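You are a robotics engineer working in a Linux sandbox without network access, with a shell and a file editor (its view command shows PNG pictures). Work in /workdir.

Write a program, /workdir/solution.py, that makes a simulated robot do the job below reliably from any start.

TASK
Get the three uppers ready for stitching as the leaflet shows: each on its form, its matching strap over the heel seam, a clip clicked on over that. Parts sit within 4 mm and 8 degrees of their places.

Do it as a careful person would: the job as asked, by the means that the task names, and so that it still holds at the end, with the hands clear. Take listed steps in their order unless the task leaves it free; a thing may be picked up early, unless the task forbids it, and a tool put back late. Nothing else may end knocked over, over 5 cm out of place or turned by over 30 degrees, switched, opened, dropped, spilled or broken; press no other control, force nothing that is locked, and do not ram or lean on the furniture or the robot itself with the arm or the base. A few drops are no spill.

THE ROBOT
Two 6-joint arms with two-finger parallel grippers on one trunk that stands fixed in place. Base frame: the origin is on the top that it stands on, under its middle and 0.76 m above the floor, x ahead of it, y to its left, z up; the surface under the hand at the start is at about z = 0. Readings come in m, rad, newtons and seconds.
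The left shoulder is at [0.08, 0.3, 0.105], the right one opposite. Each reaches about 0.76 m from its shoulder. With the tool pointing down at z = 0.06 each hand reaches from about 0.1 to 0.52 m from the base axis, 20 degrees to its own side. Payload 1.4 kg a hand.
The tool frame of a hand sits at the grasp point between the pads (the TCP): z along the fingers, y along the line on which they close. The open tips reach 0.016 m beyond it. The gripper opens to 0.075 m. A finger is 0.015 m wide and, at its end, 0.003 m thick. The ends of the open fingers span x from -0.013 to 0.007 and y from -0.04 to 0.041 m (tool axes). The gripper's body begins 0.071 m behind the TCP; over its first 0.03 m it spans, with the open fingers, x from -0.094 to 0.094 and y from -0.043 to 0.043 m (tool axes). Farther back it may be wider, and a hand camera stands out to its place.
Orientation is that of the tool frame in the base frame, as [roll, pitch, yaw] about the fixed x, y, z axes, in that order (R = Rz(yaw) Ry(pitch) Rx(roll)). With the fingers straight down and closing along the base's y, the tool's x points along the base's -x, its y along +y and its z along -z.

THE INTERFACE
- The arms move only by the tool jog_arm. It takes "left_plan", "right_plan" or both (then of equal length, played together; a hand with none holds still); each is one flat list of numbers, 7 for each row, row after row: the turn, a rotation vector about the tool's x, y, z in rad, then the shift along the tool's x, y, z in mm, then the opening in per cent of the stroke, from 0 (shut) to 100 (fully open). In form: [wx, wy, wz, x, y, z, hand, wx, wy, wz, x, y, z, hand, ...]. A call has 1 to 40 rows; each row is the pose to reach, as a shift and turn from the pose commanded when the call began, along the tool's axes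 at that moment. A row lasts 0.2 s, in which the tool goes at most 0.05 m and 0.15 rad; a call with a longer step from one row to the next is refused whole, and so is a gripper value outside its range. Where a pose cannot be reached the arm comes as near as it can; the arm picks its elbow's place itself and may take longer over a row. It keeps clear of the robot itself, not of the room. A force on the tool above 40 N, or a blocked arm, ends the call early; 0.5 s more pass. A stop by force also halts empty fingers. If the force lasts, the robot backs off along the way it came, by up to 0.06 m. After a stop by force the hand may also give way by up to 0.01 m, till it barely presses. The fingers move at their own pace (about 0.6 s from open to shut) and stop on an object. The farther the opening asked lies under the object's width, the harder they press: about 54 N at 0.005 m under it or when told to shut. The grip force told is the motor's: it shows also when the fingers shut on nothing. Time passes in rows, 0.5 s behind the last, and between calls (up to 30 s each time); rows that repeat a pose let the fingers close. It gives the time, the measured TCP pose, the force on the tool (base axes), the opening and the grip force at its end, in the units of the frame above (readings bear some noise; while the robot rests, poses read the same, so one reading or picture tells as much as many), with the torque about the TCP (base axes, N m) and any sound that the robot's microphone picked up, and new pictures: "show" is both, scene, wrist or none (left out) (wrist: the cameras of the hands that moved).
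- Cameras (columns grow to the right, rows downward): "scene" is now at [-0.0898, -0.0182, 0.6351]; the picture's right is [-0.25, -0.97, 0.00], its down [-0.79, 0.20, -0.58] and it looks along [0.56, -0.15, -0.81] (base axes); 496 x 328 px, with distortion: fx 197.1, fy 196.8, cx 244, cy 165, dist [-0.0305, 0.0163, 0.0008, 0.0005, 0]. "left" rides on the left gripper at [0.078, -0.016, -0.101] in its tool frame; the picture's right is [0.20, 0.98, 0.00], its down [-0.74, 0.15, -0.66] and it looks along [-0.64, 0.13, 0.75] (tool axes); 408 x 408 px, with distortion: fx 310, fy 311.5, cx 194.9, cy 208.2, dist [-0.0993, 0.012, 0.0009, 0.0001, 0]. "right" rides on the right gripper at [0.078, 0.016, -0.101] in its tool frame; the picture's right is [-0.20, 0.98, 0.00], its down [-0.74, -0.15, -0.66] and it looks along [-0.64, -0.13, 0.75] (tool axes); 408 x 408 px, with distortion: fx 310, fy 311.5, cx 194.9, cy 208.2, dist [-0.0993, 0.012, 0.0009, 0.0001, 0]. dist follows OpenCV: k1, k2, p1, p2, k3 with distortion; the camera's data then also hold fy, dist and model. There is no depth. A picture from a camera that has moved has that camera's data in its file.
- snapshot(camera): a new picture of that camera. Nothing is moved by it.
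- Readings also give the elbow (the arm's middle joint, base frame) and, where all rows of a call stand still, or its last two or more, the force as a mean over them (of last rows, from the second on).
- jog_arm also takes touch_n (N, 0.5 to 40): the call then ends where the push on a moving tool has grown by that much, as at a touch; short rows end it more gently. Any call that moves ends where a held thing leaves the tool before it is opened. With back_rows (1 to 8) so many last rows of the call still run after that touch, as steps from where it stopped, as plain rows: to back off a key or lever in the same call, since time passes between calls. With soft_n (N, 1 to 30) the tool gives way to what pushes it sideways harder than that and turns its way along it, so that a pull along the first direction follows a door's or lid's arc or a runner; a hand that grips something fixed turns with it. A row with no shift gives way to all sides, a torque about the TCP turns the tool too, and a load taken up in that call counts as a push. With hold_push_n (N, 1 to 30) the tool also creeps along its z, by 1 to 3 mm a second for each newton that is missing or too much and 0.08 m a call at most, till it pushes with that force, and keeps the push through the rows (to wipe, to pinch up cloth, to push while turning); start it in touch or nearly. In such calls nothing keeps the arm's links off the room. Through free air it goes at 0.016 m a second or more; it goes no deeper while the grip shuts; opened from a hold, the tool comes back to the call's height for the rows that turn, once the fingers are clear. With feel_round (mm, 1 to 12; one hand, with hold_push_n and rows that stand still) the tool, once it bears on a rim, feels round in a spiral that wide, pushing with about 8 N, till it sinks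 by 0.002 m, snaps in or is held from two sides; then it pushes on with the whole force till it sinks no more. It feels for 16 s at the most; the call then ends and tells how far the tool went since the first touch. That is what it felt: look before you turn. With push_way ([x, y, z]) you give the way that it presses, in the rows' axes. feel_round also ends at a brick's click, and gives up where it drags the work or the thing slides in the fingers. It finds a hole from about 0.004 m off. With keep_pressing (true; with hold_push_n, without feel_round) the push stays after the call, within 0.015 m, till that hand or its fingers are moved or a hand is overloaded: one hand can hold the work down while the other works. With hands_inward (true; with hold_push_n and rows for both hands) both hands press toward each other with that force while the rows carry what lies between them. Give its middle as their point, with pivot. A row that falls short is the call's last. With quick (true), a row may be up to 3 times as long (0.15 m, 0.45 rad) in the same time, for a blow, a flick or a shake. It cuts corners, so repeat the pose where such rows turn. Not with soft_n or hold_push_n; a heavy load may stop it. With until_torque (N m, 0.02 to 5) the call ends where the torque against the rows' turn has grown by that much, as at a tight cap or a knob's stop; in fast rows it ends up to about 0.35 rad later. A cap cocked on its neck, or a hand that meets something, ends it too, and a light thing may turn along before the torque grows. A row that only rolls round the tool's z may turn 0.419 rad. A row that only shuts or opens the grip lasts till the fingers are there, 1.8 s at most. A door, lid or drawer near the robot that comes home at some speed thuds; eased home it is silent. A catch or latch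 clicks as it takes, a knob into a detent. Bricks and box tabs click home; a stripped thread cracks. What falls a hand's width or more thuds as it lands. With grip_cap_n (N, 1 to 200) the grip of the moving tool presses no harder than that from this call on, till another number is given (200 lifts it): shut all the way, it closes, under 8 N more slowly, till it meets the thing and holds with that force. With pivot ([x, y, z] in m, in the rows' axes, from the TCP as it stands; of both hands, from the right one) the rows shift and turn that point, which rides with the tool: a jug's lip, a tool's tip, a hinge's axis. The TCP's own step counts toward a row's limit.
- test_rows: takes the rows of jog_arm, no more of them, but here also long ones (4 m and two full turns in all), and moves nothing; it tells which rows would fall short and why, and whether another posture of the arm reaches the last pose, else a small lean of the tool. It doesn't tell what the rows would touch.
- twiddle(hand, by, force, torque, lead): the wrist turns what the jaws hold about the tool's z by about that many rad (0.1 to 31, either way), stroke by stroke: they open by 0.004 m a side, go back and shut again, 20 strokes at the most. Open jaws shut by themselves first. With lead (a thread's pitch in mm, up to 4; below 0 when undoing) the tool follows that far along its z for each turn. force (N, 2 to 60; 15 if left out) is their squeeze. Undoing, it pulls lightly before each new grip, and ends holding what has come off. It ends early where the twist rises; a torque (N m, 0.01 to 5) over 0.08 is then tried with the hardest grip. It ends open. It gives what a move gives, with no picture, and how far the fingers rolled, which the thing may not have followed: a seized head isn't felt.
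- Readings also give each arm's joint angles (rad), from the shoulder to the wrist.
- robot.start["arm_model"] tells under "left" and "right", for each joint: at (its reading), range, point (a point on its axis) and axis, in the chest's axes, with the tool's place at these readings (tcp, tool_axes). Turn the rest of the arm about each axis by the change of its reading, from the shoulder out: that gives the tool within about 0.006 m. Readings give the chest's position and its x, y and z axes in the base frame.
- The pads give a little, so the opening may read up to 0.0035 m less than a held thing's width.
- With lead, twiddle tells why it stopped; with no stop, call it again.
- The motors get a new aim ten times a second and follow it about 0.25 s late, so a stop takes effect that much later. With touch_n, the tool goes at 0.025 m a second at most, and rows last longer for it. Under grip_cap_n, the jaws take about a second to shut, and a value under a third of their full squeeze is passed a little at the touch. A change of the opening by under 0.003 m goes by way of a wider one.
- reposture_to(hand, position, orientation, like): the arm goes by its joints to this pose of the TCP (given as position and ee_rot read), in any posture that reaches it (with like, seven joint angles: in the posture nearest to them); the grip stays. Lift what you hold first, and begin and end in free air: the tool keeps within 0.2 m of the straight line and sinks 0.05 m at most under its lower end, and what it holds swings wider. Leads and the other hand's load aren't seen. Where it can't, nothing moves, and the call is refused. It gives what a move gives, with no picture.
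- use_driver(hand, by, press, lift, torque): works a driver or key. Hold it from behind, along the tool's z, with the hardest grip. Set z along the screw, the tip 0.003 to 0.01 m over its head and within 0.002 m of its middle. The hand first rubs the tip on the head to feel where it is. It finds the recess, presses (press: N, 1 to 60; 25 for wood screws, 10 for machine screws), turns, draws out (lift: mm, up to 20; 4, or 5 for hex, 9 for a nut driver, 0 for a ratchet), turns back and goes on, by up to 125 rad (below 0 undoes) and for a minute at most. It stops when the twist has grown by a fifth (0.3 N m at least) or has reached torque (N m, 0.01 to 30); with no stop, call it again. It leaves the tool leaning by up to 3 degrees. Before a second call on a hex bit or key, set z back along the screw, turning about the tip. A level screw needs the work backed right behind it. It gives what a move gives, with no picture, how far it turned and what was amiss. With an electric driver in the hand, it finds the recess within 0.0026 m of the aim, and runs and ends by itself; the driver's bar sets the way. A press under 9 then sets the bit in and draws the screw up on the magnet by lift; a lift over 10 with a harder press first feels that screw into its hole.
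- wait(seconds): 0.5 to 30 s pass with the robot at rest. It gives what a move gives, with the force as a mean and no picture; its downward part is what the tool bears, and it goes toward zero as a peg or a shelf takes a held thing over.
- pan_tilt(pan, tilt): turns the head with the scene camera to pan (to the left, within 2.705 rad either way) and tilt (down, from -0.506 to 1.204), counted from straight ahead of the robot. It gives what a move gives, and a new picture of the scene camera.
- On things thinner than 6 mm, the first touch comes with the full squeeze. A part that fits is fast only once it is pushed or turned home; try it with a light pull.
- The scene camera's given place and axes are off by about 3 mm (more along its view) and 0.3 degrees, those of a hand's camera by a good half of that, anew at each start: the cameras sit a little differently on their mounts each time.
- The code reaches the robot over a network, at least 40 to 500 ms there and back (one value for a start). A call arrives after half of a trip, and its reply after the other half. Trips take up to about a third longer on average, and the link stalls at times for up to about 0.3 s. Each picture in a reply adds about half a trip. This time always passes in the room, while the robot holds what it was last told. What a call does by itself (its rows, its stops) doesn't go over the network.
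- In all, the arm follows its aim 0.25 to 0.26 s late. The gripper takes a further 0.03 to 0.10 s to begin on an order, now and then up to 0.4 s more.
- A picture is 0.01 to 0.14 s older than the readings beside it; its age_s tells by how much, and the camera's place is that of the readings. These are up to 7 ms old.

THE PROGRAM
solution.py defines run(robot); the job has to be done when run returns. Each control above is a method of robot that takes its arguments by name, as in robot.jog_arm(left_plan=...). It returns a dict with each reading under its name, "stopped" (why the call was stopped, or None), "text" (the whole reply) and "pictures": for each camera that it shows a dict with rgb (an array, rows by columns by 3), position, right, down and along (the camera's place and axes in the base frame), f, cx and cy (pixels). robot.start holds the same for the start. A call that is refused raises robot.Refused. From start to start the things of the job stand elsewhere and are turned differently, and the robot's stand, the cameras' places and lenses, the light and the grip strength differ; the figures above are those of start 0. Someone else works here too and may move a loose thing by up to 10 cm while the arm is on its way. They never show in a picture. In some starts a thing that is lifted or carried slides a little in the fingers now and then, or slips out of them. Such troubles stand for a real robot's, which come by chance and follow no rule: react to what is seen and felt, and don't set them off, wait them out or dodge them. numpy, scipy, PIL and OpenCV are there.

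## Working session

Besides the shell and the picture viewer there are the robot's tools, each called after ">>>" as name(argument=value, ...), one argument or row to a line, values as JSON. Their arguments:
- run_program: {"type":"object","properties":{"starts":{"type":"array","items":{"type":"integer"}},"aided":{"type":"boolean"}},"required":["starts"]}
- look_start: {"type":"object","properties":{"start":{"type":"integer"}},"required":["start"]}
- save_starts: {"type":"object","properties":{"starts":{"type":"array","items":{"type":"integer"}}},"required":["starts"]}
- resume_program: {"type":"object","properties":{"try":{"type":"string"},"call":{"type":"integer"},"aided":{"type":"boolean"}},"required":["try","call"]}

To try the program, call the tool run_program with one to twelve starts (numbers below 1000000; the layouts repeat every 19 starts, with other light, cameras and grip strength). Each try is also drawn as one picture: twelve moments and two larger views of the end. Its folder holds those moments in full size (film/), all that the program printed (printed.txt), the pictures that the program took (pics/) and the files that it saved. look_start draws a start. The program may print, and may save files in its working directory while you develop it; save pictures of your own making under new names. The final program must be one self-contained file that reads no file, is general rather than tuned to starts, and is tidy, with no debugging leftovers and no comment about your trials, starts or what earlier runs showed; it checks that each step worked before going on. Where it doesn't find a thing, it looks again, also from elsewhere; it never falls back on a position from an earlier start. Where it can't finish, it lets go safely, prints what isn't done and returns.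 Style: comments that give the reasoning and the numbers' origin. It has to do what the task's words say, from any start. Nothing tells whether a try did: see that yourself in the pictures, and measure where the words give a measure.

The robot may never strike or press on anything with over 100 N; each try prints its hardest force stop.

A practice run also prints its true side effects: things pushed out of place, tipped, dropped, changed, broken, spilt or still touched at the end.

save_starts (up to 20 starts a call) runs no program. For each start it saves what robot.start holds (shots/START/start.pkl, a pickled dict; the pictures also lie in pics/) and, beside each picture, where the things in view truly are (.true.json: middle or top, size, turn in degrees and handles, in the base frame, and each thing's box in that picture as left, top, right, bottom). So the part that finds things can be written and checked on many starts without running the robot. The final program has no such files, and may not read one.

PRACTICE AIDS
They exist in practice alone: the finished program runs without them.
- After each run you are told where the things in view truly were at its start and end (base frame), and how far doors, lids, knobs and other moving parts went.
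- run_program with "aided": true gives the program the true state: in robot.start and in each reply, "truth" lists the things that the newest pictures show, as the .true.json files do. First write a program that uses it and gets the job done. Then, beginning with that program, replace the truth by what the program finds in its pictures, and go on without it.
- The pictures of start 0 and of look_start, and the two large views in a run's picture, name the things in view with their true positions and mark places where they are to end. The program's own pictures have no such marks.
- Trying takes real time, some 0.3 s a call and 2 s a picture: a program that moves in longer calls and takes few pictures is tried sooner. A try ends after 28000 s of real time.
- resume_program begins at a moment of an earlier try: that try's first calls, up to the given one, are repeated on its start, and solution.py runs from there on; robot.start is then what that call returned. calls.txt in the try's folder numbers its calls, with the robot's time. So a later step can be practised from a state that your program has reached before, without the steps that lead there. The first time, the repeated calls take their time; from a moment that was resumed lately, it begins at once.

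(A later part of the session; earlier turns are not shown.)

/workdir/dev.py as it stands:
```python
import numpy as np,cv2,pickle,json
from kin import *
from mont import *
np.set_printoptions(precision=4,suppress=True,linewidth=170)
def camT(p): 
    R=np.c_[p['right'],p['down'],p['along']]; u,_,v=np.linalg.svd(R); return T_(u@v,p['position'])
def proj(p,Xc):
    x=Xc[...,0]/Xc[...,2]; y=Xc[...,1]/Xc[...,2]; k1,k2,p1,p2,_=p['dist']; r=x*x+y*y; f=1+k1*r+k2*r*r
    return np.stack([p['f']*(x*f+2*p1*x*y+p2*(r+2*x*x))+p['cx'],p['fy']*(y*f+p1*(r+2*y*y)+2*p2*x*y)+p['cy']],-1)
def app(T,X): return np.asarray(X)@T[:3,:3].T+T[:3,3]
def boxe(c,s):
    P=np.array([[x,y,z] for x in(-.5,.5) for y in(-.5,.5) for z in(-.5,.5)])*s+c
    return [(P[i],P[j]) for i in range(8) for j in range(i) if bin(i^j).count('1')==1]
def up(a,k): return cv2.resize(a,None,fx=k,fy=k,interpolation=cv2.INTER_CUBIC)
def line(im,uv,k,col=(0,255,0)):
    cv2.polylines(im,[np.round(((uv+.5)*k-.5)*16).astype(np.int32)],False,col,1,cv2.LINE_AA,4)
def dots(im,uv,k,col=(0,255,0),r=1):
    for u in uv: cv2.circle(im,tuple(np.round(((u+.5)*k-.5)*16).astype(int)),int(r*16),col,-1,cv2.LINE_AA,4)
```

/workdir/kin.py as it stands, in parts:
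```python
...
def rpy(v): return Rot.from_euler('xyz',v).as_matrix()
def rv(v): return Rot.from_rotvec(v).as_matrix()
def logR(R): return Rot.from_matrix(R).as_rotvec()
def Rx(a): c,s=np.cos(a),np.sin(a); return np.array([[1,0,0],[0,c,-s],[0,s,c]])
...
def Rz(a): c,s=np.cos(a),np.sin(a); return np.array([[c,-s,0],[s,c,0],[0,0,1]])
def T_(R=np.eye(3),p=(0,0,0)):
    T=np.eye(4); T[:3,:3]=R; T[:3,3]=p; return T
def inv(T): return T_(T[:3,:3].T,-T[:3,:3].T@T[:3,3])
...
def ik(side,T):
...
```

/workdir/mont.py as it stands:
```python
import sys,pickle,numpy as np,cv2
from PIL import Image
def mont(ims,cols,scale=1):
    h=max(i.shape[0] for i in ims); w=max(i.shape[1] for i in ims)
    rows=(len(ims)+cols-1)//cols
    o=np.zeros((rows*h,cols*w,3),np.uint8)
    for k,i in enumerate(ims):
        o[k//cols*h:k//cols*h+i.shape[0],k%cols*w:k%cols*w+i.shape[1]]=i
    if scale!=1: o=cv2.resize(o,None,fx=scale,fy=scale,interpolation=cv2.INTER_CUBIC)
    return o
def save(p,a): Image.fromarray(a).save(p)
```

View /workdir/v/a.png

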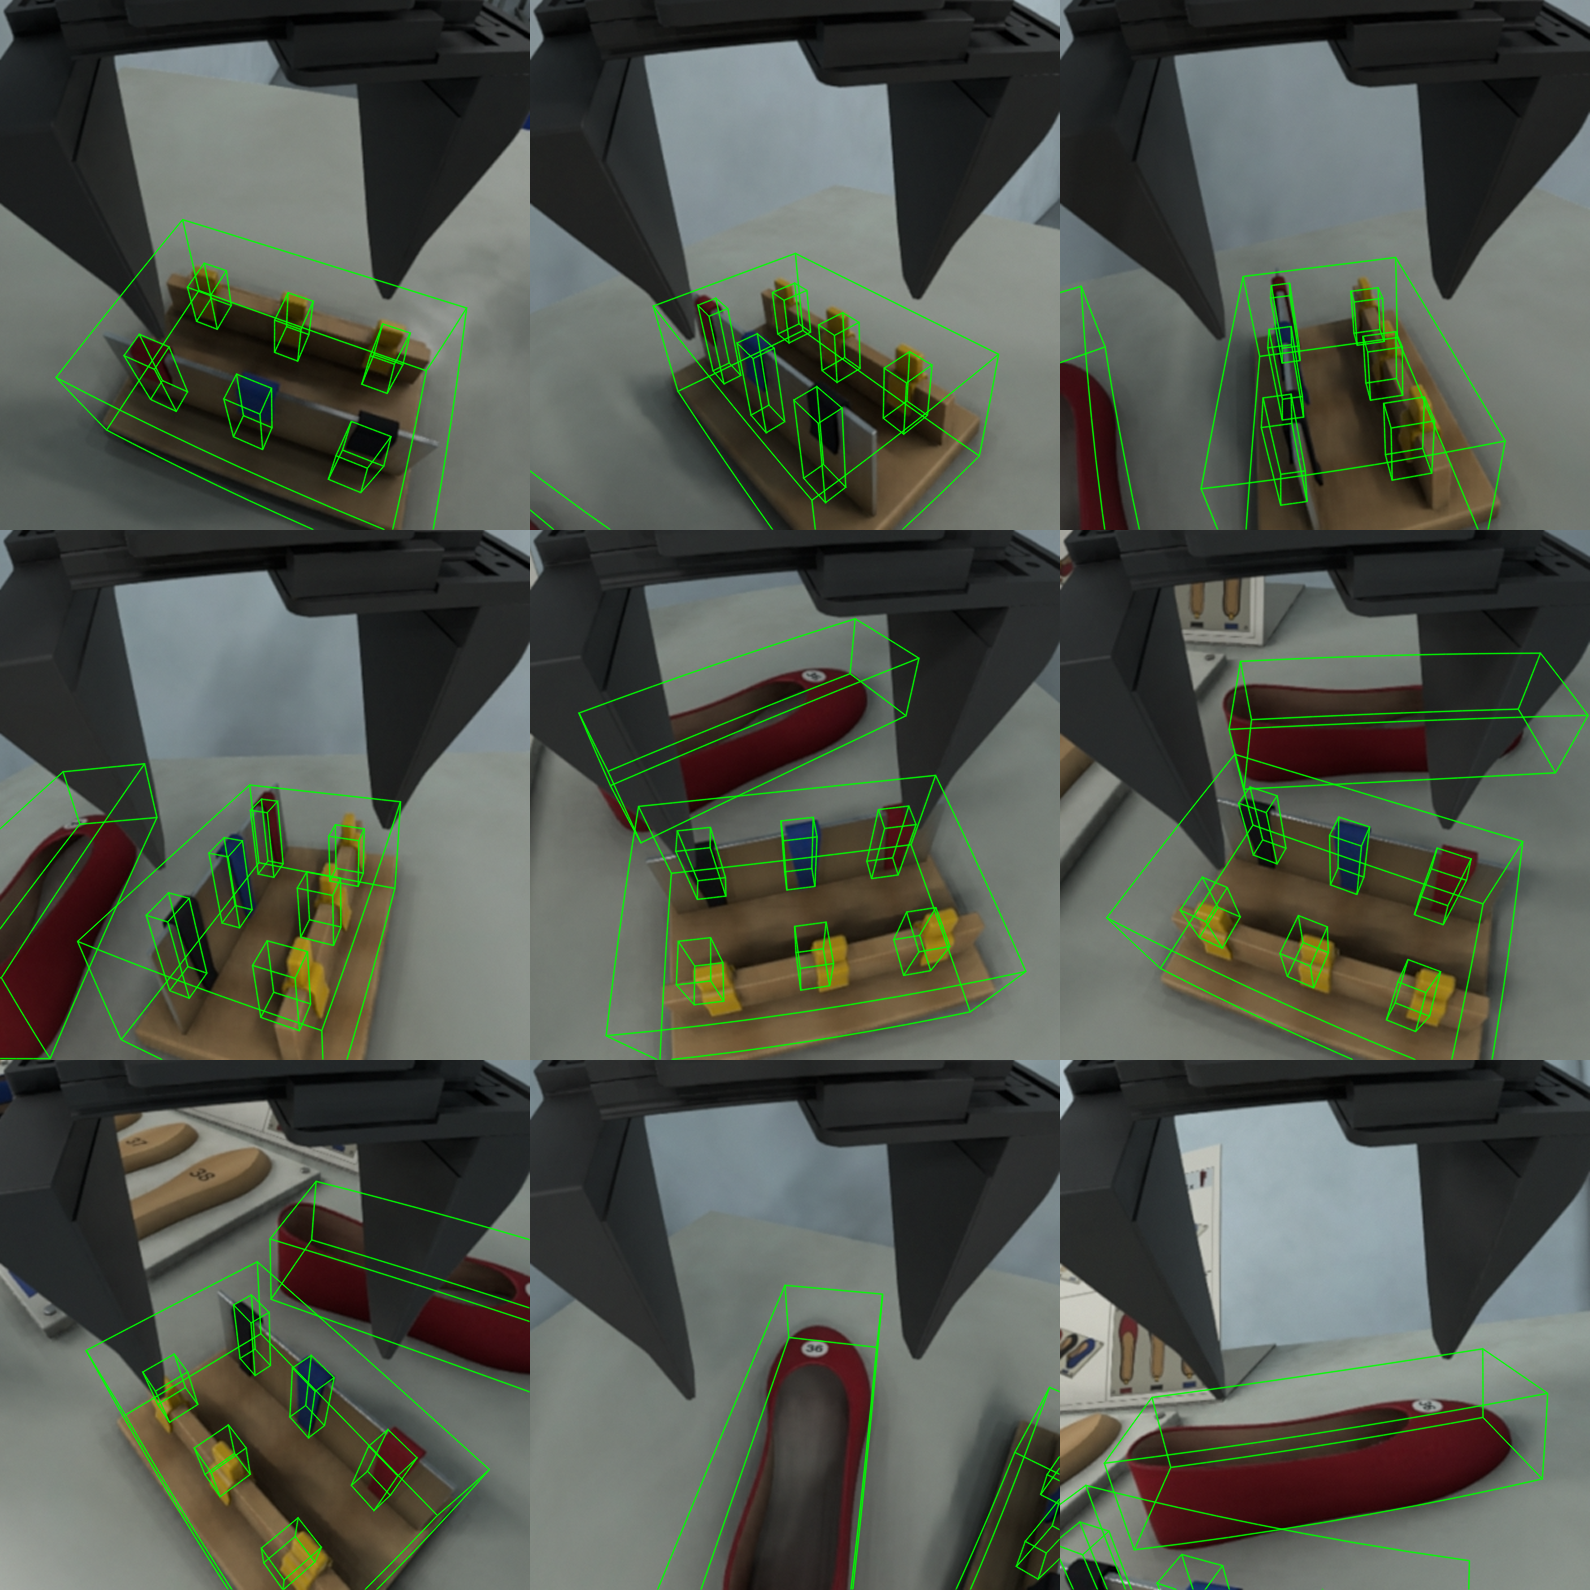

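```bash
cd /workdir; python3 -c "
from dev import *
log=pickle.load(open('runs/004_start0/log.pkl','rb'))
g=lambda i: (255*(log[i]['r']['pictures']['right']['rgb'][::-1,::-1]/255.)**0.7).astype(np.uint8)
save('v/a.png',mont([up(g(2)[210:408,120:350],3.5),up(g(4)[200:408,130:350],3.5),up(g(6)[190:408,100:330],3.5),up(g(10)[190:400,100:330],3.5)],2))
"
```

```text
(no output)
```

View /workdir/v/a.png

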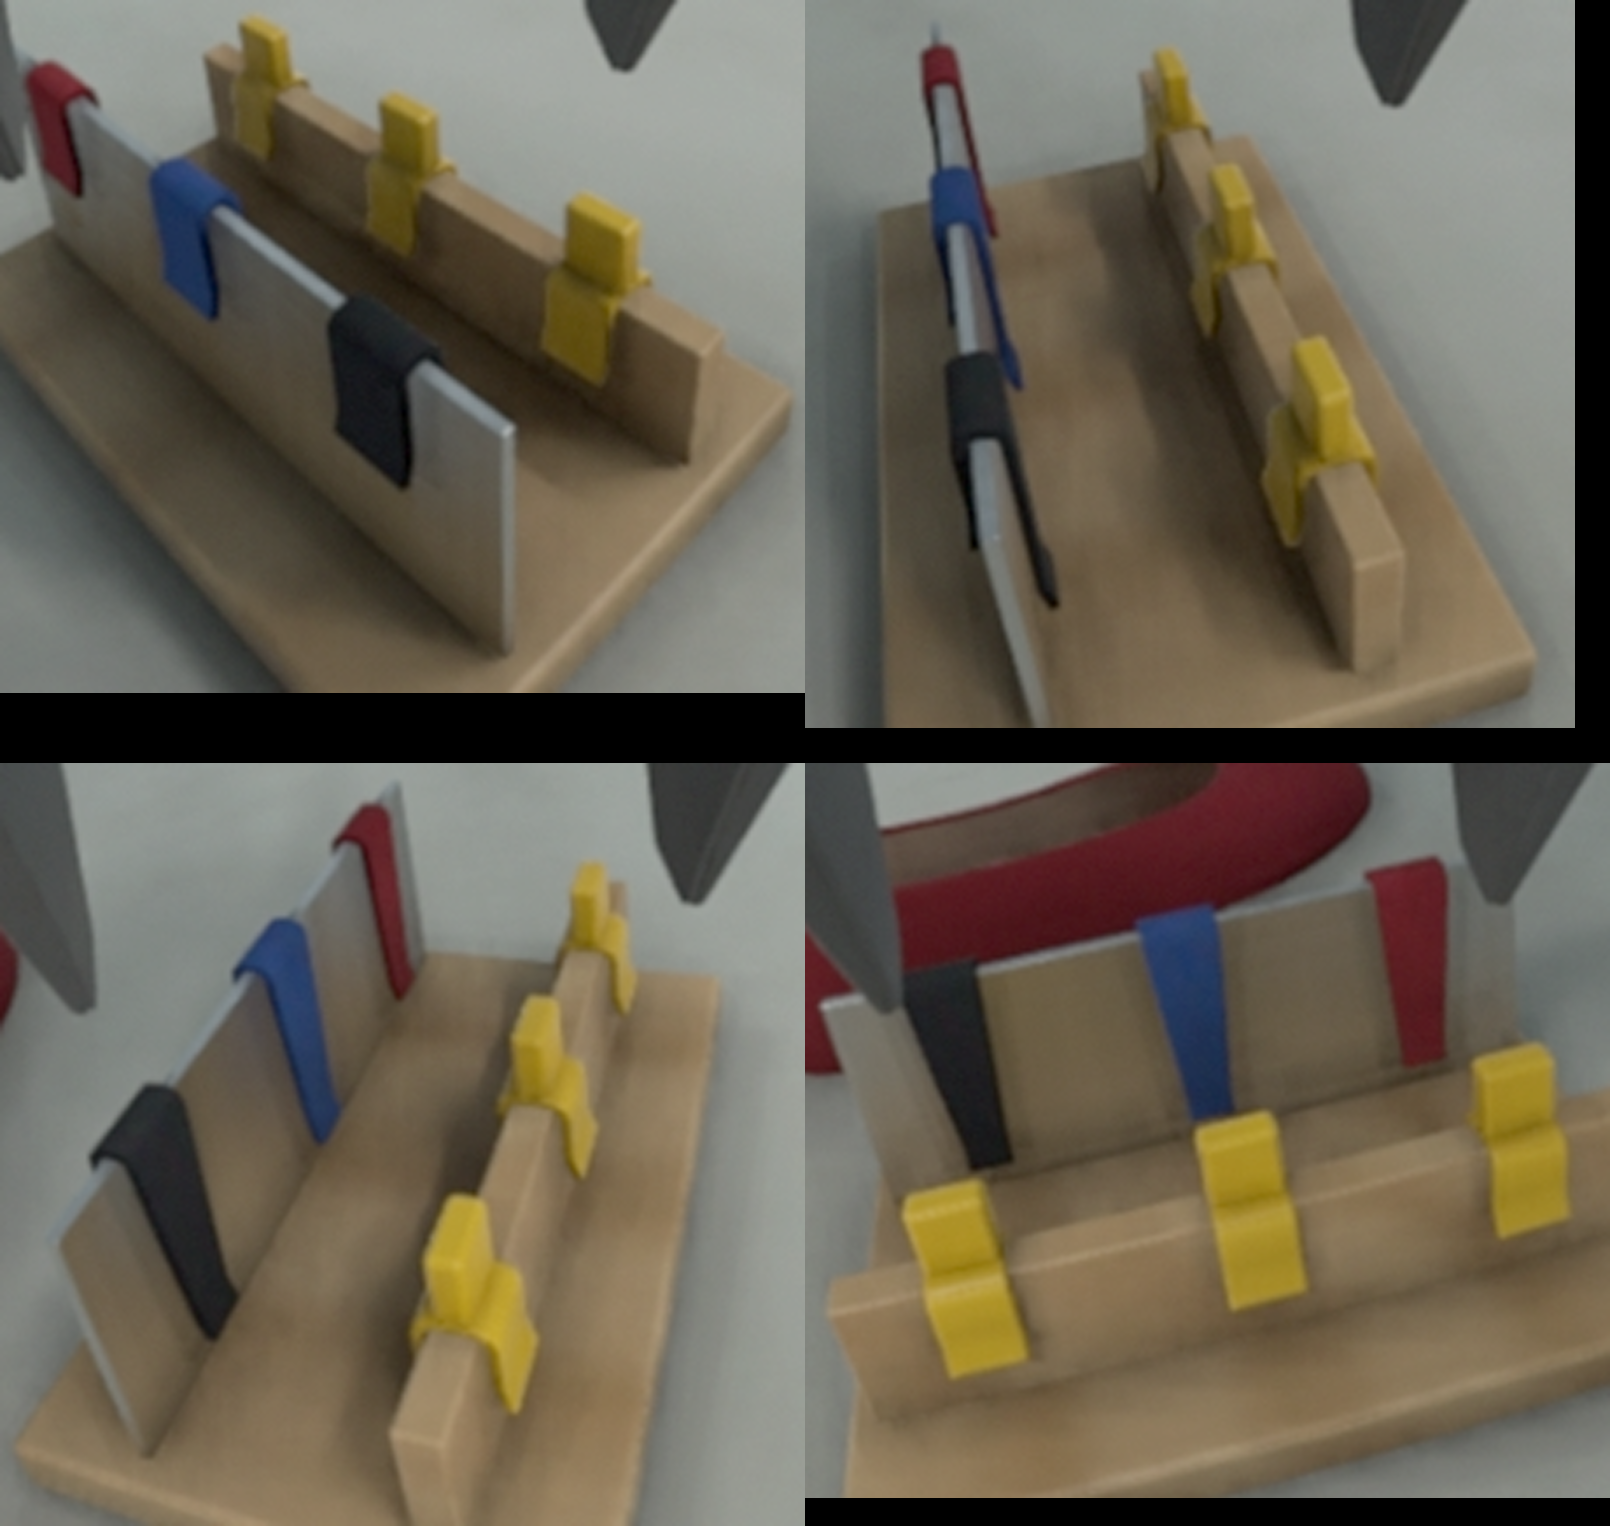

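```bash
cd /workdir; cat > vis.py <<'E'
import numpy as np, cv2
from kin import *
def app(T,X): return np.asarray(X,float)@T[:3,:3].T+T[:3,3]
YELLOW,RED,BLUE,BLACK,WOOD,FINGER,PLAIN,WHITE=range(8)
class Mesh:
    def __init__(s,V,F,paint):
        s.V,s.F,s.paint=V,F,paint
        e=np.sort(np.concatenate([F[:,[0,1]],F[:,[1,2]],F[:,[2,0]]]),1); f=np.tile(np.arange(len(F)),3)
        o=np.lexsort(e.T); s.E=e[o][::2]; s.EF=f[o].reshape(-1,2)
    def __add__(s,o): return Mesh(np.vstack([s.V,o.V]),np.vstack([s.F,o.F+len(s.V)]),np.r_[s.paint,o.paint])
    def moved(s,T): return Mesh(app(T,s.V),s.F,s.paint)
def loft(rings,paint,hoop=False):
    rings=np.asarray(rings,float); n,k,_=rings.shape; V=rings.reshape(-1,3)
    bands=n if hoop else n-1
    r,c=np.divmod(np.arange(bands*k),k); a=r*k+c; b=r*k+(c+1)%k; d=(r+1)%n*k+c; e=(r+1)%n*k+(c+1)%k
    F=np.vstack([np.c_[a,b,e],np.c_[a,e,d]]); paint=np.broadcast_to(paint,bands); P=np.r_[paint[r],paint[r]]
    if not hoop:
        c=np.arange(k); V=np.vstack([V,rings[0].mean(0),rings[-1].mean(0)])
        F=np.vstack([F,np.c_[(c+1)%k,c,[n*k]*k],np.c_[(n-1)*k+c,(n-1)*k+(c+1)%k,[n*k+1]*k]]); P=np.r_[P,[paint[0]]*k,[paint[-1]]*k]
    if np.linalg.det(V[F]).sum()<0: F=F[:,::-1]
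    return Mesh(V,F,P)
def block(x,y,z,paint):
    return loft([[(x[0],y[0],h),(x[1],y[0],h),(x[1],y[1],h),(x[0],y[1],h)] for h in z],paint)
def ribbon(line,thick,paint):
    line=np.asarray(line,float); d=np.diff(line[:,:2],axis=0); d/=np.linalg.norm(d,axis=1)[:,None]
    t=np.vstack([d[:1],d[1:]+d[:-1],d[-1:]]); t/=np.linalg.norm(t,axis=1)[:,None]; n=np.c_[-t[:,1],t[:,0]]*thick/2
    return loft([[(-w/2,y+a,z+b),(w/2,y+a,z+b),(w/2,y-a,z-b),(-w/2,y-a,z-b)] for (y,z,w),(a,b) in zip(line,n)],paint)
def ramp(x,a,b): return np.clip((x-a)/(b-a),0,1)
class View:
    def __init__(s,p):
        s.p=p; s.rgb=p['rgb'].astype(np.float32); s.f=np.array([p['f'],p['fy']]); s.c=np.array([p['cx'],p['cy']]); s.dist=np.array(p['dist'],float)
        u,_,v=np.linalg.svd(np.c_[p['right'],p['down'],p['along']]); s.T=T_(u@v,p['position'])
        s.size=np.array(s.rgb.shape[1::-1])
        im=cv2.GaussianBlur(s.rgb,(0,0),0.6); px=im[::3,::3].reshape(-1,3)+1
        lum=px.mean(1); ok=(lum>np.percentile(lum,50))&(px.max(1)<1.45*px.min(1))
        px=px[ok] if ok.sum()>200 else px
        s.grey=np.median(px,0); im=im/s.grey
        r,g,b=np.moveaxis(np.log(im+0.06),2,0); lum=np.log(im.mean(2)+0.03)
        red=ramp(r-g,0.35,0.75); blue=ramp(b-r,0.45,0.9); yellow=ramp(g-b,0.75,1.2)
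        warm=ramp(r-b,0.15,0.5); wood=warm*(1-red)*(1-yellow)
        dark=ramp(-lum,0.2,2.0)*(1-red)*(1-blue)
        s.maps=np.stack([yellow,red,blue,dark*(1-0.7*warm),wood,dark*(1-warm),lum*0,ramp(lum,-0.8,0.2)]).astype(np.float32)
        s.lum=lum
    def pixel(s,X):
        x,y=X[...,0]/X[...,2],X[...,1]/X[...,2]; k1,k2,p1,p2,_=s.dist; r=x*x+y*y; f=1+k1*r+k2*r*r
        return np.stack([x*f+2*p1*x*y+p2*(r+2*x*x),y*f+p1*(r+2*y*y)+2*p2*x*y],-1)*s.f+s.c
    def ray(s,uv):
        K=np.array([[s.f[0],0,s.c[0]],[0,s.f[1],s.c[1]],[0,0,1]])
        xy=cv2.undistortPoints(np.asarray(uv,float).reshape(-1,1,2),K,s.dist).reshape(-1,2)
        return np.c_[xy,np.ones(len(xy))]
    def inside(s,X,margin=3):
        z=np.maximum(X[:,2],1e-3); uv=s.pixel(np.c_[X[:,:2],z])
        return (X[:,2]>0.015)&(np.hypot(X[:,0],X[:,1])<1.8*z)&(uv>margin).all(1)&(uv<s.size-1-margin).all(1)
def cast(items,rays):
    """depth, paint and item of the first face that each ray meets"""
    depth=np.full(len(rays),9.); paint=np.full(len(rays),PLAIN); owner=np.full(len(rays),-1)
    for k,(m,T) in enumerate(items):
        V=app(T,m.V); sel=np.arange(len(rays))
        if V[:,2].max()<0.01: continue
        if V[:,2].min()>0.01:
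            xy=V[:,:2]/V[:,2:]; sel=np.flatnonzero(((rays[:,:2]>=xy.min(0))&(rays[:,:2]<=xy.max(0))).all(1))
        A,B,C=V[m.F[:,0]],V[m.F[:,1]],V[m.F[:,2]]; N=np.stack([np.cross(B,C),np.cross(C,A),np.cross(A,B)]); det=(N[0]*A).sum(1)
        front=np.flatnonzero(det<-1e-15)
        if not len(sel) or not len(front): continue
        N=(N[:,front]/det[front,None]).astype(np.float32); R=rays[sel].astype(np.float32)
        i,j=np.nonzero((R@N[0].T>=0)&(R@N[1].T>=0)&(R@N[2].T>=0))
        z=1/(R[i]*N.sum(0)[j]).sum(1); o=np.argsort(-z); i,j,z=sel[i[o]],j[o],z[o]; near=z<depth[i]; i,j,z=i[near],j[near],z[near]
        depth[i]=z; paint[i]=m.paint[front[j]]; owner[i]=k
    return depth,paint,owner
class Outline:
    """points on the visible colour borders of the first `count` items"""
    def __init__(s,view,items,count,gap=4.,probe=0.8):
        parts=[]
        for k,(m,T) in enumerate(items[:count]):
            V=app(T,m.V); front=np.linalg.det(V[m.F])<0; a,b=m.EF.T
            E=m.E[(front[a]!=front[b])|(front[a]&(m.paint[a]!=m.paint[b]))]
            P,Q=V[E[:,0]],V[E[:,1]]; z=np.maximum((P[:,2]+Q[:,2])/2,0.05)
            D=Q-P; mid=(P+Q)/2; length=np.linalg.norm(D[:,:2]-mid[:,:2]/z[:,None]*D[:,2:],axis=1)/z*view.f[0]/gap
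            ends=np.cumsum(np.minimum(length,150)); t=np.arange(0.5,ends[-1] if len(ends) else 0); e=np.searchsorted(ends,t); w=1-(ends[e]-t)/np.minimum(length,150)[e]
            parts.append((np.full(len(e),k),E[e],w,P[e]+D[e]*w[:,None],D[e]))
        s.item,s.ends,s.w,X,D=[np.concatenate(x) for x in zip(*parts)]
        ok=view.inside(X); s.item,s.ends,s.w,X,D=s.item[ok],s.ends[ok],s.w[ok],X[ok],D[ok]
        s.uv=view.pixel(X); t=view.pixel(X+D*1e-3)-s.uv; t/=np.linalg.norm(t,axis=1)[:,None]+1e-12; s.n=np.c_[-t[:,1],t[:,0]]
        ray=X/X[:,2:]; off=np.c_[s.n*probe/view.f,np.zeros(len(X))]
        depth,paint,owner=[a.reshape(3,-1) for a in cast(items,np.vstack([ray-off,ray+off,ray]))]
        seen=(depth[2]>X[:,2]-0.0012)&(depth[:2].min(0)>X[:,2]-0.008)
        s.key=paint[:2].min(0); s.other=paint[:2].max(0); s.n[paint[1]<paint[0]]*=-1
        s.keep(seen&(s.key!=s.other)&(s.key<PLAIN)&(owner[:2]==s.item).any(0))
    def keep(s,ok):
        for a,v in list(vars(s).items()): setattr(s,a,v[ok])
    def points(s,items):
        X=np.zeros((len(s.w),3))
        for k in np.unique(s.item):
            m,T=items[k]; i=s.item==k; X[i]=app(T,m.V[s.ends[i,0]]*(1-s.w[i,None])+m.V[s.ends[i,1]]*s.w[i,None])
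        return X
    def search(s,view,reach):
        """offset along the normal to the border in the picture, and how clear that is"""
        n=int(2*reach)+8; t=np.arange(-n,n+1)*0.5; N=len(s.w)
        s.found=s.uv.copy(); s.clear=np.zeros(N)
        if not N: return
        tang=np.c_[s.n[:,1],-s.n[:,0]]; G=(s.uv[:,None]+t[None,:,None]*s.n[:,None])
        def sample(im,i=slice(None)): return sum(cv2.remap(im,(G[i]+d*tang[i,None]).astype(np.float32),None,cv2.INTER_LINEAR,borderMode=cv2.BORDER_REPLICATE) for d in(-1,0,1))/3
        m=np.zeros((N,len(t)))
        for key in np.unique(s.key): m[s.key==key]=sample(view.maps[key],s.key==key)
        drop=m[:,5:-11]-m[:,11:-5]; k=np.argmax(drop*np.exp(-0.5*(t[8:-8]/reach)**2),1); r=np.arange(N); clear=drop[r,k]; k+=8
        rgb=sample(view.rgb); way=rgb[r,k+4]-rgb[r,k-4]; way/=np.linalg.norm(way,axis=1)[:,None]+1e-6
        prof=(rgb*way[:,None]).sum(2); slope=np.zeros_like(prof); slope[:,2:-2]=prof[:,4:]+prof[:,3:-1]-prof[:,1:-3]-prof[:,:-4]
        k=k-4+np.argmax(slope[r[:,None],k[:,None]+np.arange(-4,5)],1); a,b,c=slope[r,k-1],slope[r,k],slope[r,k+1]
        off=t[k]+0.25*np.clip((a-c)/np.minimum(a-2*b+c,-1e-6),-2,2)
        s.found=s.uv+off[:,None]*s.n; s.clear=ramp(clear,0.05,0.3)*(b>=np.maximum(a,c))
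    def miss(s,view,items): return ((view.pixel(s.points(items))-s.found)*s.n).sum(1)
def step(x): return T_(rv(x[3:6]),x[:3])
E
cat > shapes0.py <<'E'
from vis import *
MM=1e-3
def mm(m): m.V=m.V*MM; return m
def strap_mesh(q,paint):
    # q: half gap(centre line), long z, long knee, long flare, short z, short knee, short flare, w top, w tip, thick, w short, crown, ylong, yshort
    h,zl,kl,fl,zs,ks,fs,w,wt,th,ws,r,yl,ys=q
    return mm(ribbon([(-yl-fl,-zl,wt),(-yl,-zl+kl,wt+(w-wt)*kl/zl),(-h,th/2-r,w),(-h+0.3*r,th/2-0.3*r,w),(-h+r,th/2,w),(h-r,th/2,w),(h-0.3*r,th/2-0.3*r,w),(h,th/2-r,w),(ys,-zs+ks,ws),(ys+fs,-zs,ws)],th,paint))
STRAP0=np.array([3.3,44.5,5,1.5,20,5,1.5,15,9,1.4,15,2,3.3,3.3])
def clip_mesh(q):
    h,z,k,f,w,th,r,yk,hw,ht,hz=q
    half=[(yk+f,-z,w),(yk,-z+k,w),(h,th/2-r,w),(h-0.3*r,th/2-0.3*r,w),(h-r,th/2,w)]
    return mm(ribbon([(-y,z,w) for y,z,w in half]+half[::-1],th,YELLOW)+block((-hw/2,hw/2),(-ht/2,ht/2),(th/2,hz),YELLOW))
CLIP0=np.array([5.7,17,6,2.2,13,1.4,2,5.7,12,6,14])
def holder_mesh(q):
    L,W,H,rl,ry,rt,rz,pl,py,pt,pz=q
    return mm(block((-L/2,L/2),(-W/2,W/2),(0,H),WOOD)+block((-rl/2,rl/2),(ry-rt/2,ry+rt/2),(H-1,rz),WOOD)+block((-pl/2,pl/2),(py-pt/2,py+pt/2),(H-1,pz),PLAIN))
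HOLD0=np.array([150,100,10,140,-25,8,41,140,25,2.5,64])
E
cat > ba.py <<'E'
from dev import *
from shapes0 import *
from scipy.spatial import ConvexHull
def finger_mask_items(v):
    # provisional: flat polygons near the lens, right camera, fully open
    out=[]
    for poly in [[(126,263),(128,245),(88,40),(-30,-30),(-30,140),(0,160),(92,232),(118,263)],[(296,233),(303,232),(326,192),(440,60),(440,-30),(272,-30),(274,65),(284,215)],[(-30,-30),(440,-30),(440,66),(225,70),(205,35),(80,46),(-30,46)]]:
        uv=407-np.array(poly,float); c=uv.mean(0); uv+=3*(uv-c)/np.linalg.norm(uv-c,axis=1)[:,None]; r=v.ray(uv)
        out.append((loft([r*0.03,r*0.031],FINGER),np.eye(4)))
    return out
def draw(v,o,k=2,flip=True):
    im=up((255*(v.rgb/255)**0.75).astype(np.uint8),k)
    for u,f,c in zip(o.uv,o.found,o.clear):
        e=np.linalg.norm(u-f); dots(im,[u],k,(0,255,0) if c>0.3 and e<0.7 else (255,255,0) if c>0.3 and e<1.5 else (255,0,255),0.9)
    return im[::-1,::-1].copy() if flip else im
def shift_align(v,items,count,keys,span=30):
    uv=np.stack(np.meshgrid(np.arange(0,v.size[0],2),np.arange(0,v.size[1],2)),-1); _,paint,own=cast(items,v.ray(uv.reshape(-1,2))); paint=paint.reshape(uv.shape[:2]); own=own.reshape(uv.shape[:2])
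    sc=0; n=span//2
    for k in keys:
        t=((paint==k)&(own<count)).astype(np.float32); m=cv2.copyMakeBorder(v.maps[k][::2,::2]-0.5,n,n,n,n,cv2.BORDER_CONSTANT,value=0)
        sc=sc+cv2.matchTemplate(m,t,cv2.TM_CCORR)
    j,i=np.unravel_index(np.argmax(sc),sc.shape); return np.array([i-n,j-n])*2.
def solve(views,cams,build,th,sig,reaches,fix=None,camsig=(0.02,0.1),extra=None,occl=finger_mask_items,reg=None,verbose=True,th0=None):
    """views; cams: believed camera poses (updated); build(th)-> world items; returns th,cams,outlines"""
    th=th.copy(); th0=th.copy() if th0 is None else th0; n=len(th); free=np.flatnonzero(sig>0)
    for reach in reaches:
        items=build(th); ds=[]
        for j in free:
            t=th.copy(); t[j]+=sig[j]*1e-3; ds.append(build(t))
        W=[app(T,m.V) for m,T in items]; offs=np.cumsum([0]+[len(w) for w in W]); W=np.vstack(W)
        dW=np.array([(np.vstack([app(T,m.V) for m,T in d])-W)*1e3 for d in ds]).reshape(len(free),len(W),3)
        outs=[]
        for v,C in zip(views,cams):
            I=inv(C); o=Outline(v,[(m,I@T) for m,T in items]+occl(v),len(items),gap=3); o.keep(o.other!=FINGER); o.search(v,reach); outs.append(o)
        x=np.zeros(len(free)); 
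        for it in range(4):
            H=np.eye(len(free)); g=-(x+((th-th0)[free]/sig[free])); back=[]; allr=[]
            if reg is not None:
                A=reg[0][:,free]*sig[free]; H+=A.T@A; g-=A.T@(reg[0]@th-reg[1]+A@x)
            Wc=W+np.tensordot(x,dW,1) if len(free) else W
            for v,C,o in zip(views,cams,outs):
                e=o.ends+offs[o.item][:,None]; w=o.w[:,None]; X=app(inv(C),Wc[e[:,0]]*(1-w)+Wc[e[:,1]]*w)
                uv=v.pixel(X); r=((uv-o.found)*o.n).sum(1); G=np.stack([((v.pixel(X+d*1e-6)-uv)*o.n).sum(1)*1e6 for d in np.eye(3)],1)
                Jc=-np.c_[G,np.cross(X,G)]; Gw=G@C[:3,:3].T
                Js=((dW[:,e[:,0]]*(1-w)+dW[:,e[:,1]]*w)*Gw).sum(2).T
                wt=o.clear/(1+(r/max(0.4,reach*0.2))**2)/0.5**2; allr.append(r[o.clear>0.3])
                D=inv(v.T)@C; pr=np.r_[D[:3,3],logR(D[:3,:3])]; P=np.diag(np.repeat(1/np.array(camsig)**2,3))
                Hc=Jc.T@(Jc*wt[:,None])+P; gc=-Jc.T@(wt*r)-P@pr; B=Js.T@(Jc*wt[:,None]); Hi=np.linalg.inv(Hc)
                H+=Js.T@(Js*wt[:,None])-B@Hi@B.T; g+=-Js.T@(wt*r)-B@Hi@gc; back.append((Hi,gc,B)); v.info=Hc
            dx=np.linalg.solve(H,g) if len(free) else x; x=x+dx
            cams=[C@step(Hi@(gc-B.T@dx)) for C,(Hi,gc,B) in zip(cams,back)]
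        th[free]+=x*sig[free]
        if verbose: a=np.abs(np.concatenate(allr)); print(reach,len(a),'med',np.median(a).round(3),'<1px',(a<1).mean().round(3))
    return th,cams,outs
def coarse(v,C,items,keys,occl=finger_mask_items,span=30):
    I=inv(C); d=shift_align(v,[(m,I@T) for m,T in items]+occl(v),len(items),keys,span)
    return C@step(np.r_[0,0,0,d[1]/310,-d[0]/310,0])
E
cat > fit_holder.py <<'E'
from ba import *
log=pickle.load(open('runs/004_start0/log.pkl','rb'))
views=[View(l['r']['pictures']['right']) for l in log[:13]]
H=T_(Rz(np.radians(-94)),(0.228,-0.579,0))
def build(t):
    hq,sq,cq,e=t[:11],t[11:25],t[25:36],t[36:]
    it=[(holder_mesh(hq),H)]
    for k,c in enumerate([BLACK,BLUE,RED]):
        it.append((strap_mesh(sq,c),H@T_(Rx(e[12+k]*0.01),np.array([(k-1)*47+e[k],hq[8]+e[3+k],hq[10]])*MM)))
        it.append((clip_mesh(cq),H@T_(p=np.array([(k-1)*47+e[6+k],hq[4]+e[9+k],hq[6]])*MM)))
    return it
th=np.r_[HOLD0,STRAP0,CLIP0,np.zeros(15)]
cams=[coarse(v,v.T,build(th),[YELLOW,RED,BLUE]) for v in views]
_,cams,outs=solve(views,cams,build,th,th*0,[10,8,6,4])
sig=np.r_[0.1,0.1,2,3,1,2,2,3,1,0.01,0.3,np.ones(14),np.ones(11),np.ones(15)*0.3]
th1,cams,outs=solve(views,cams,build,th,sig,[4,3,3,2,2,2,2],th0=th)
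print(th1[:11].round(2),th1[11:25].round(2),th1[25:36].round(2),th1[36:].round(2),sep='\n')
save('v/a.png',mont([draw(v,o,3)[520:,150:1150] for v,o in list(zip(views,outs))[2:11:2]]+[draw(views[0],outs[0],3)[520:,150:1150]],2,0.8))
pickle.dump((th1,cams),open('holder_fit.pkl','wb'))
for l,v,C in zip(log,views,cams):
    M=T_(rpy(l['r']['right_ee_rot']),l['r']['right_position']); Tt=C@inv(v.T)@M
    print(ik('right',M)[0].round(2),((Tt[:3,3]-M[:3,3])*1000).round(1),np.degrees(logR(Tt[:3,:3]@M[:3,:3].T)).round(2),np.degrees(ik('right',Tt)[0]-ik('right',M)[0]).round(2))
E
time python3 fit_holder.py
```

```text
10 5145 med 0.499 <1px 0.719
8 5515 med 0.344 <1px 0.831
6 5544 med 0.33 <1px 0.839
4 5518 med 0.313 <1px 0.857
4 5497 med 0.196 <1px 0.925
3 5513 med 0.184 <1px 0.933
3 5522 med 0.183 <1px 0.936
2 5536 med 0.17 <1px 0.946
2 5579 med 0.172 <1px 0.941
2 5577 med 0.173 <1px 0.941
2 5574 med 0.173 <1px 0.941
[150.13  99.74  11.13 140.49 -25.4    7.26  39.78 140.94  25.07   2.5   63.73]
[ 3.26 43.97  5.63  1.08 21.82  4.94  0.97 14.99  8.96  1.88 14.87  2.05  3.36  3.49]
[ 6.4  15.62  4.71  1.29 12.95  0.55  1.98  6.94 12.12  5.43 14.54]
[-0.32  0.1   0.47 -0.04 -0.05 -0.05 -0.43  0.    0.44  0.09  0.14  0.16 -0.03  0.04  0.02]
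[-1.15  0.22  1.63  1.3   0.    1.46] [ 3.6 -2.4 -0.7] [ 1.55 -1.15 -4.09] [-0.51  0.97 -0.71  0.65 -1.73  3.55]
[-1.13  0.28  1.55  1.31 -0.    0.97] [ 3.  -2.  -0.4] [ 1.4  -1.23 -4.39] [-0.79  0.71 -0.5   0.49 -1.69  3.6 ]
[-0.79  0.06  1.78  1.18  0.41  1.28] [ 2.4 -0.5 -1.8] [ 0.94 -2.2  -3.78] [-0.91  0.36 -0.19  0.26 -1.89  3.36]
[-1.09  0.33  1.48  1.33  0.01  0.48] [ 4.4  0.3 -1.4] [ 1.22 -1.23 -4.2 ] [-0.57  0.52 -0.16  0.13 -1.65  3.63]
[-0.87 -0.12  1.97  0.95  0.27  0.65] [ 2.7  0.8 -2.7] [ 1.56 -2.56 -3.6 ] [-1.04  0.32  0.15 -0.02 -1.96  3.51]
[-1.03  0.35  1.44  1.34  0.01  0.02] [ 3.8  1.7 -1.9] [ 1.27 -1.42 -4.17] [-0.69  0.41 -0.04 -0.03 -1.85  3.49]
[-1.02 -0.21  2.06  0.86  0.01  0.02] [ 1.9  2.3 -2.3] [ 2.39 -2.65 -3.5 ] [-1.35  0.38  0.13  0.15 -2.31  3.4 ]
[-0.98  0.34  1.46  1.33  0.   -0.45] [ 1.3  2.1 -2. ] [ 1.36 -1.48 -4.41] [-1.04  0.33 -0.06  0.01 -1.96  3.38]
[-1.17 -0.14  2.    0.93 -0.25 -0.6 ] [ 2.5  2.9 -2.2] [ 2.83 -2.27 -3.39] [-1.04  0.73 -0.09  0.2  -2.2   3.41]
[-0.93  0.28  1.54  1.31 -0.   -0.92] [ 1.   2.4 -2.3] [ 1.8  -0.18 -4.37] [-0.56  1.52 -1.46  1.22 -1.22  3.8 ]
[-1.26  0.04  1.81  1.16 -0.4  -1.22] [ 1.3  2.4 -1.7] [ 3.32 -1.71 -3.43] [-1.07  1.31 -0.78  0.92 -2.31  2.93]
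[-0.91  0.22  1.62  1.29 -0.   -1.42] [-0.7  1.6 -2.5] [ 1.97 -0.3  -4.28] [-0.76  1.57 -1.57  1.32 -1.46  3.51]
[-0.91  0.15  1.71  1.28  0.   -1.95] [-2.7  0.4 -3.3] [ 2.53 -1.62 -4.1 ] [-1.67  1.12 -1.03  0.9  -2.84  2.39]
real	0m14.164s
user	0m13.055s
sys	0m3.394s
```

View /workdir/v/a.png

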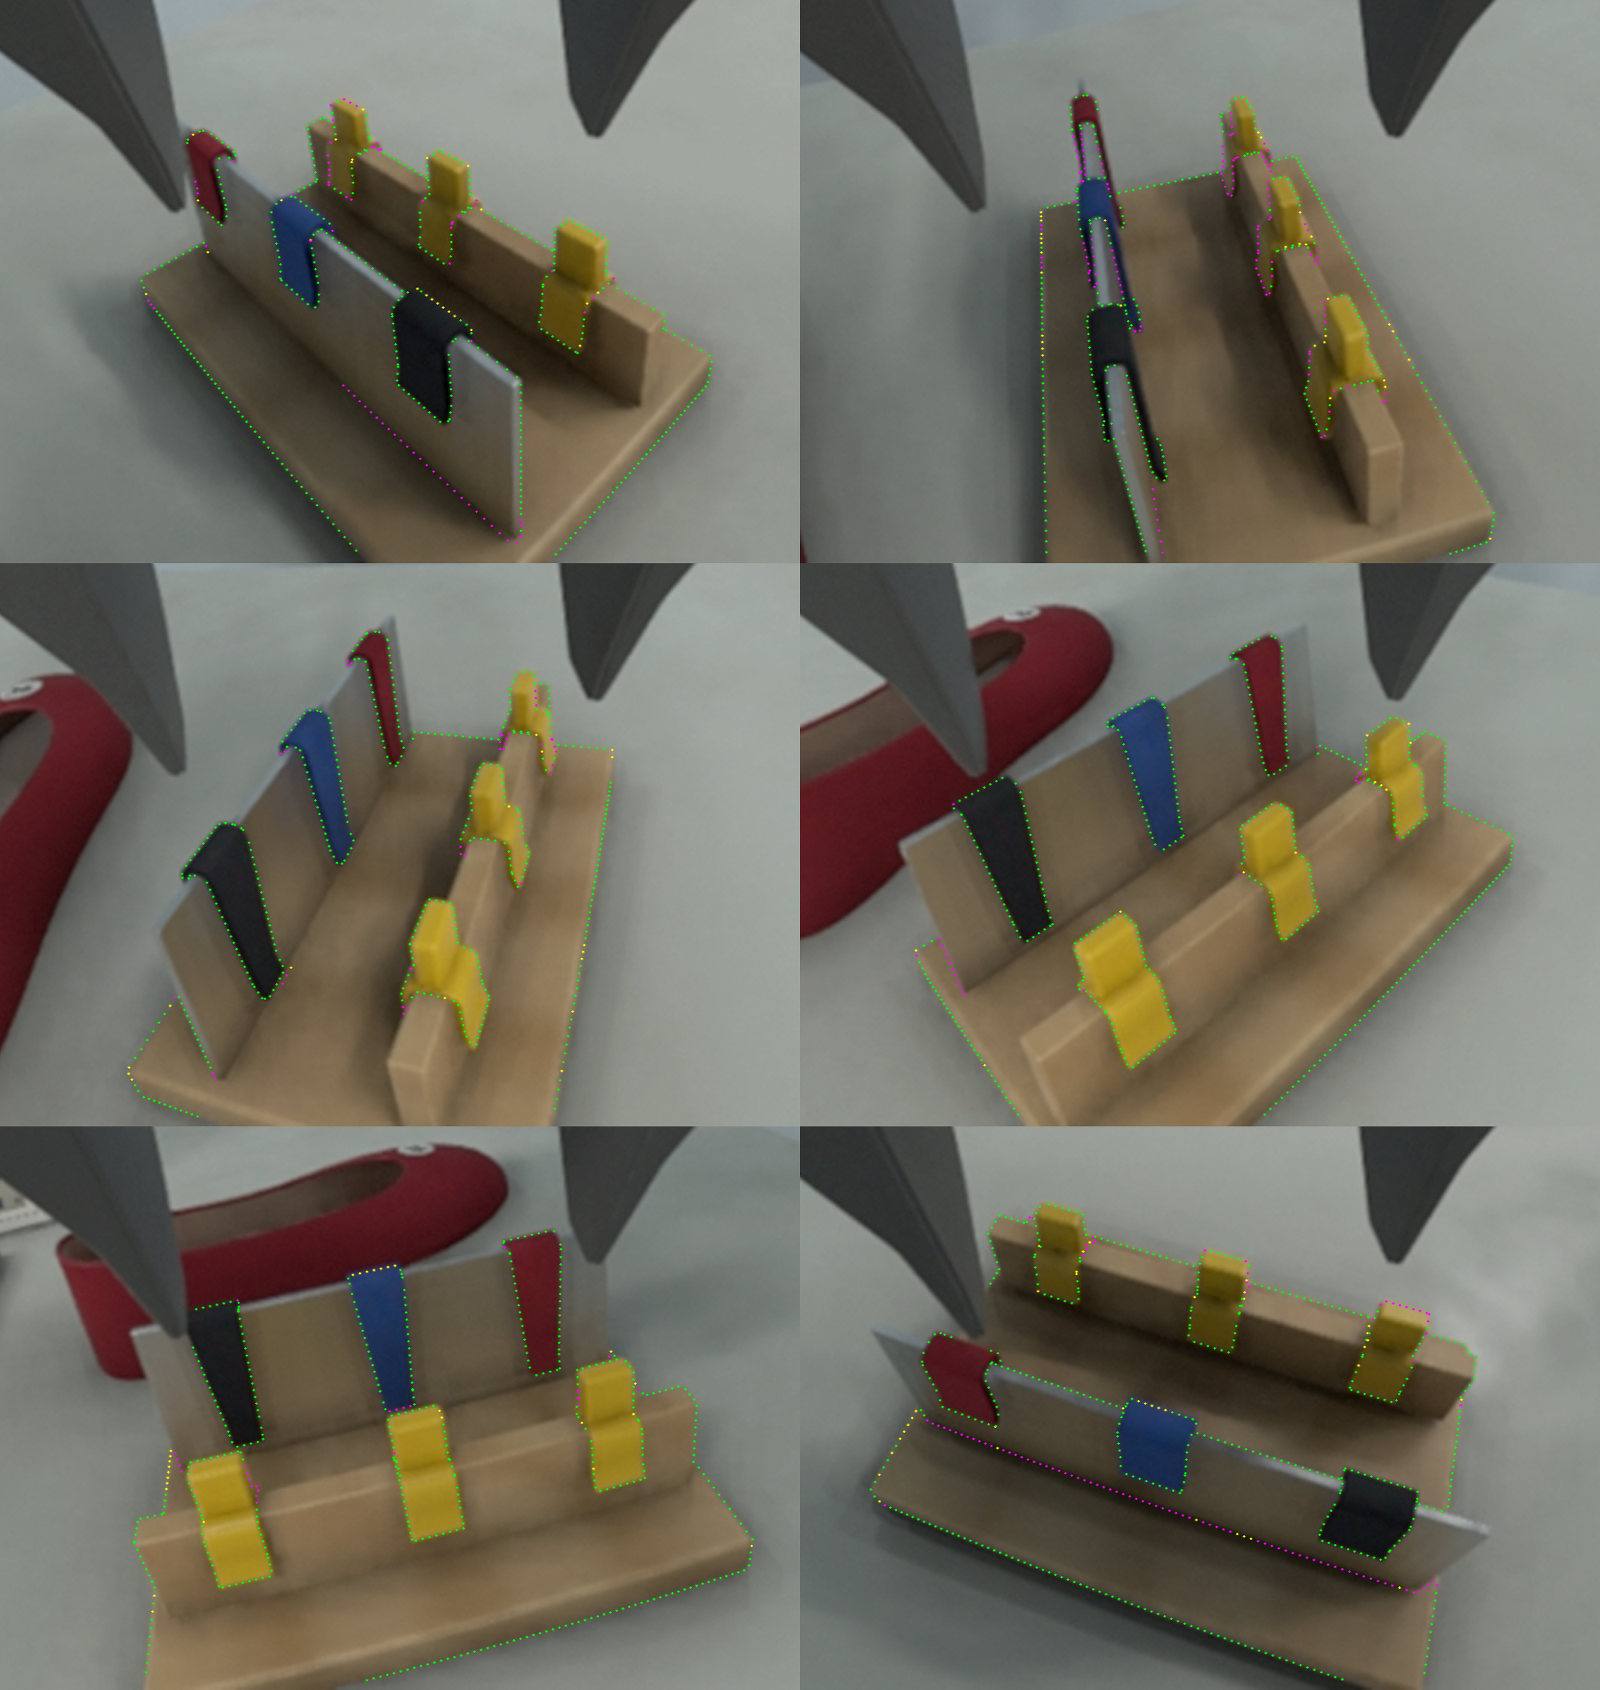

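```bash
cd /workdir
python3 -c "
from ba import *
s=pickle.load(open('shots/0/start.pkl','rb')); v=View(s['pictures']['scene'])
def bp(v,uv,z):
    r=v.ray(uv)@v.T[:3,:3].T; return v.T[:3,3]+r*((z-v.T[2,3])/r[:,2])[:,None]
print(bp(v,(np.array([(697,612),(654,428),(893,384),(746,590),(840,568),(707,600),(663,429)])+.5)/3-.5,0.01))
print(bp(v,(np.array([(737,566),(828,547),(915,526),(696,431),(773,412),(846,394)])+.5)/3-.5,0.018))
log=pickle.load(open('runs/004_start0/log.pkl','rb'))
g=lambda i: (255*(log[i]['r']['pictures']['right']['rgb'][::-1,::-1]/255.)**0.8).astype(np.uint8)
save('v/a.png',mont([up(g(14)[200:408,130:400],3),up(g(19)[200:408,30:380],2.3),up(g(29)[200:408,0:330],2.4),up(g(42)[200:408,100:370],3),up(g(46)[190:400,30:330],2.7),up(g(37)[200:408,100:370],3)],2))
"
```

```text
[[ 0.1937 -0.0495  0.01  ]
 [ 0.4832 -0.0516  0.01  ]
 [ 0.4807 -0.4153  0.01  ]
 [ 0.2064 -0.1108  0.01  ]
 [ 0.2061 -0.2272  0.01  ]
 [ 0.2054 -0.0639  0.01  ]
 [ 0.4781 -0.0636  0.01  ]]
[[ 0.2355 -0.1076  0.018 ]
 [ 0.233  -0.2206  0.018 ]
 [ 0.2342 -0.3354  0.018 ]
 [ 0.4556 -0.1068  0.018 ]
 [ 0.4633 -0.2209  0.018 ]
 [ 0.4712 -0.3348  0.018 ]]
```

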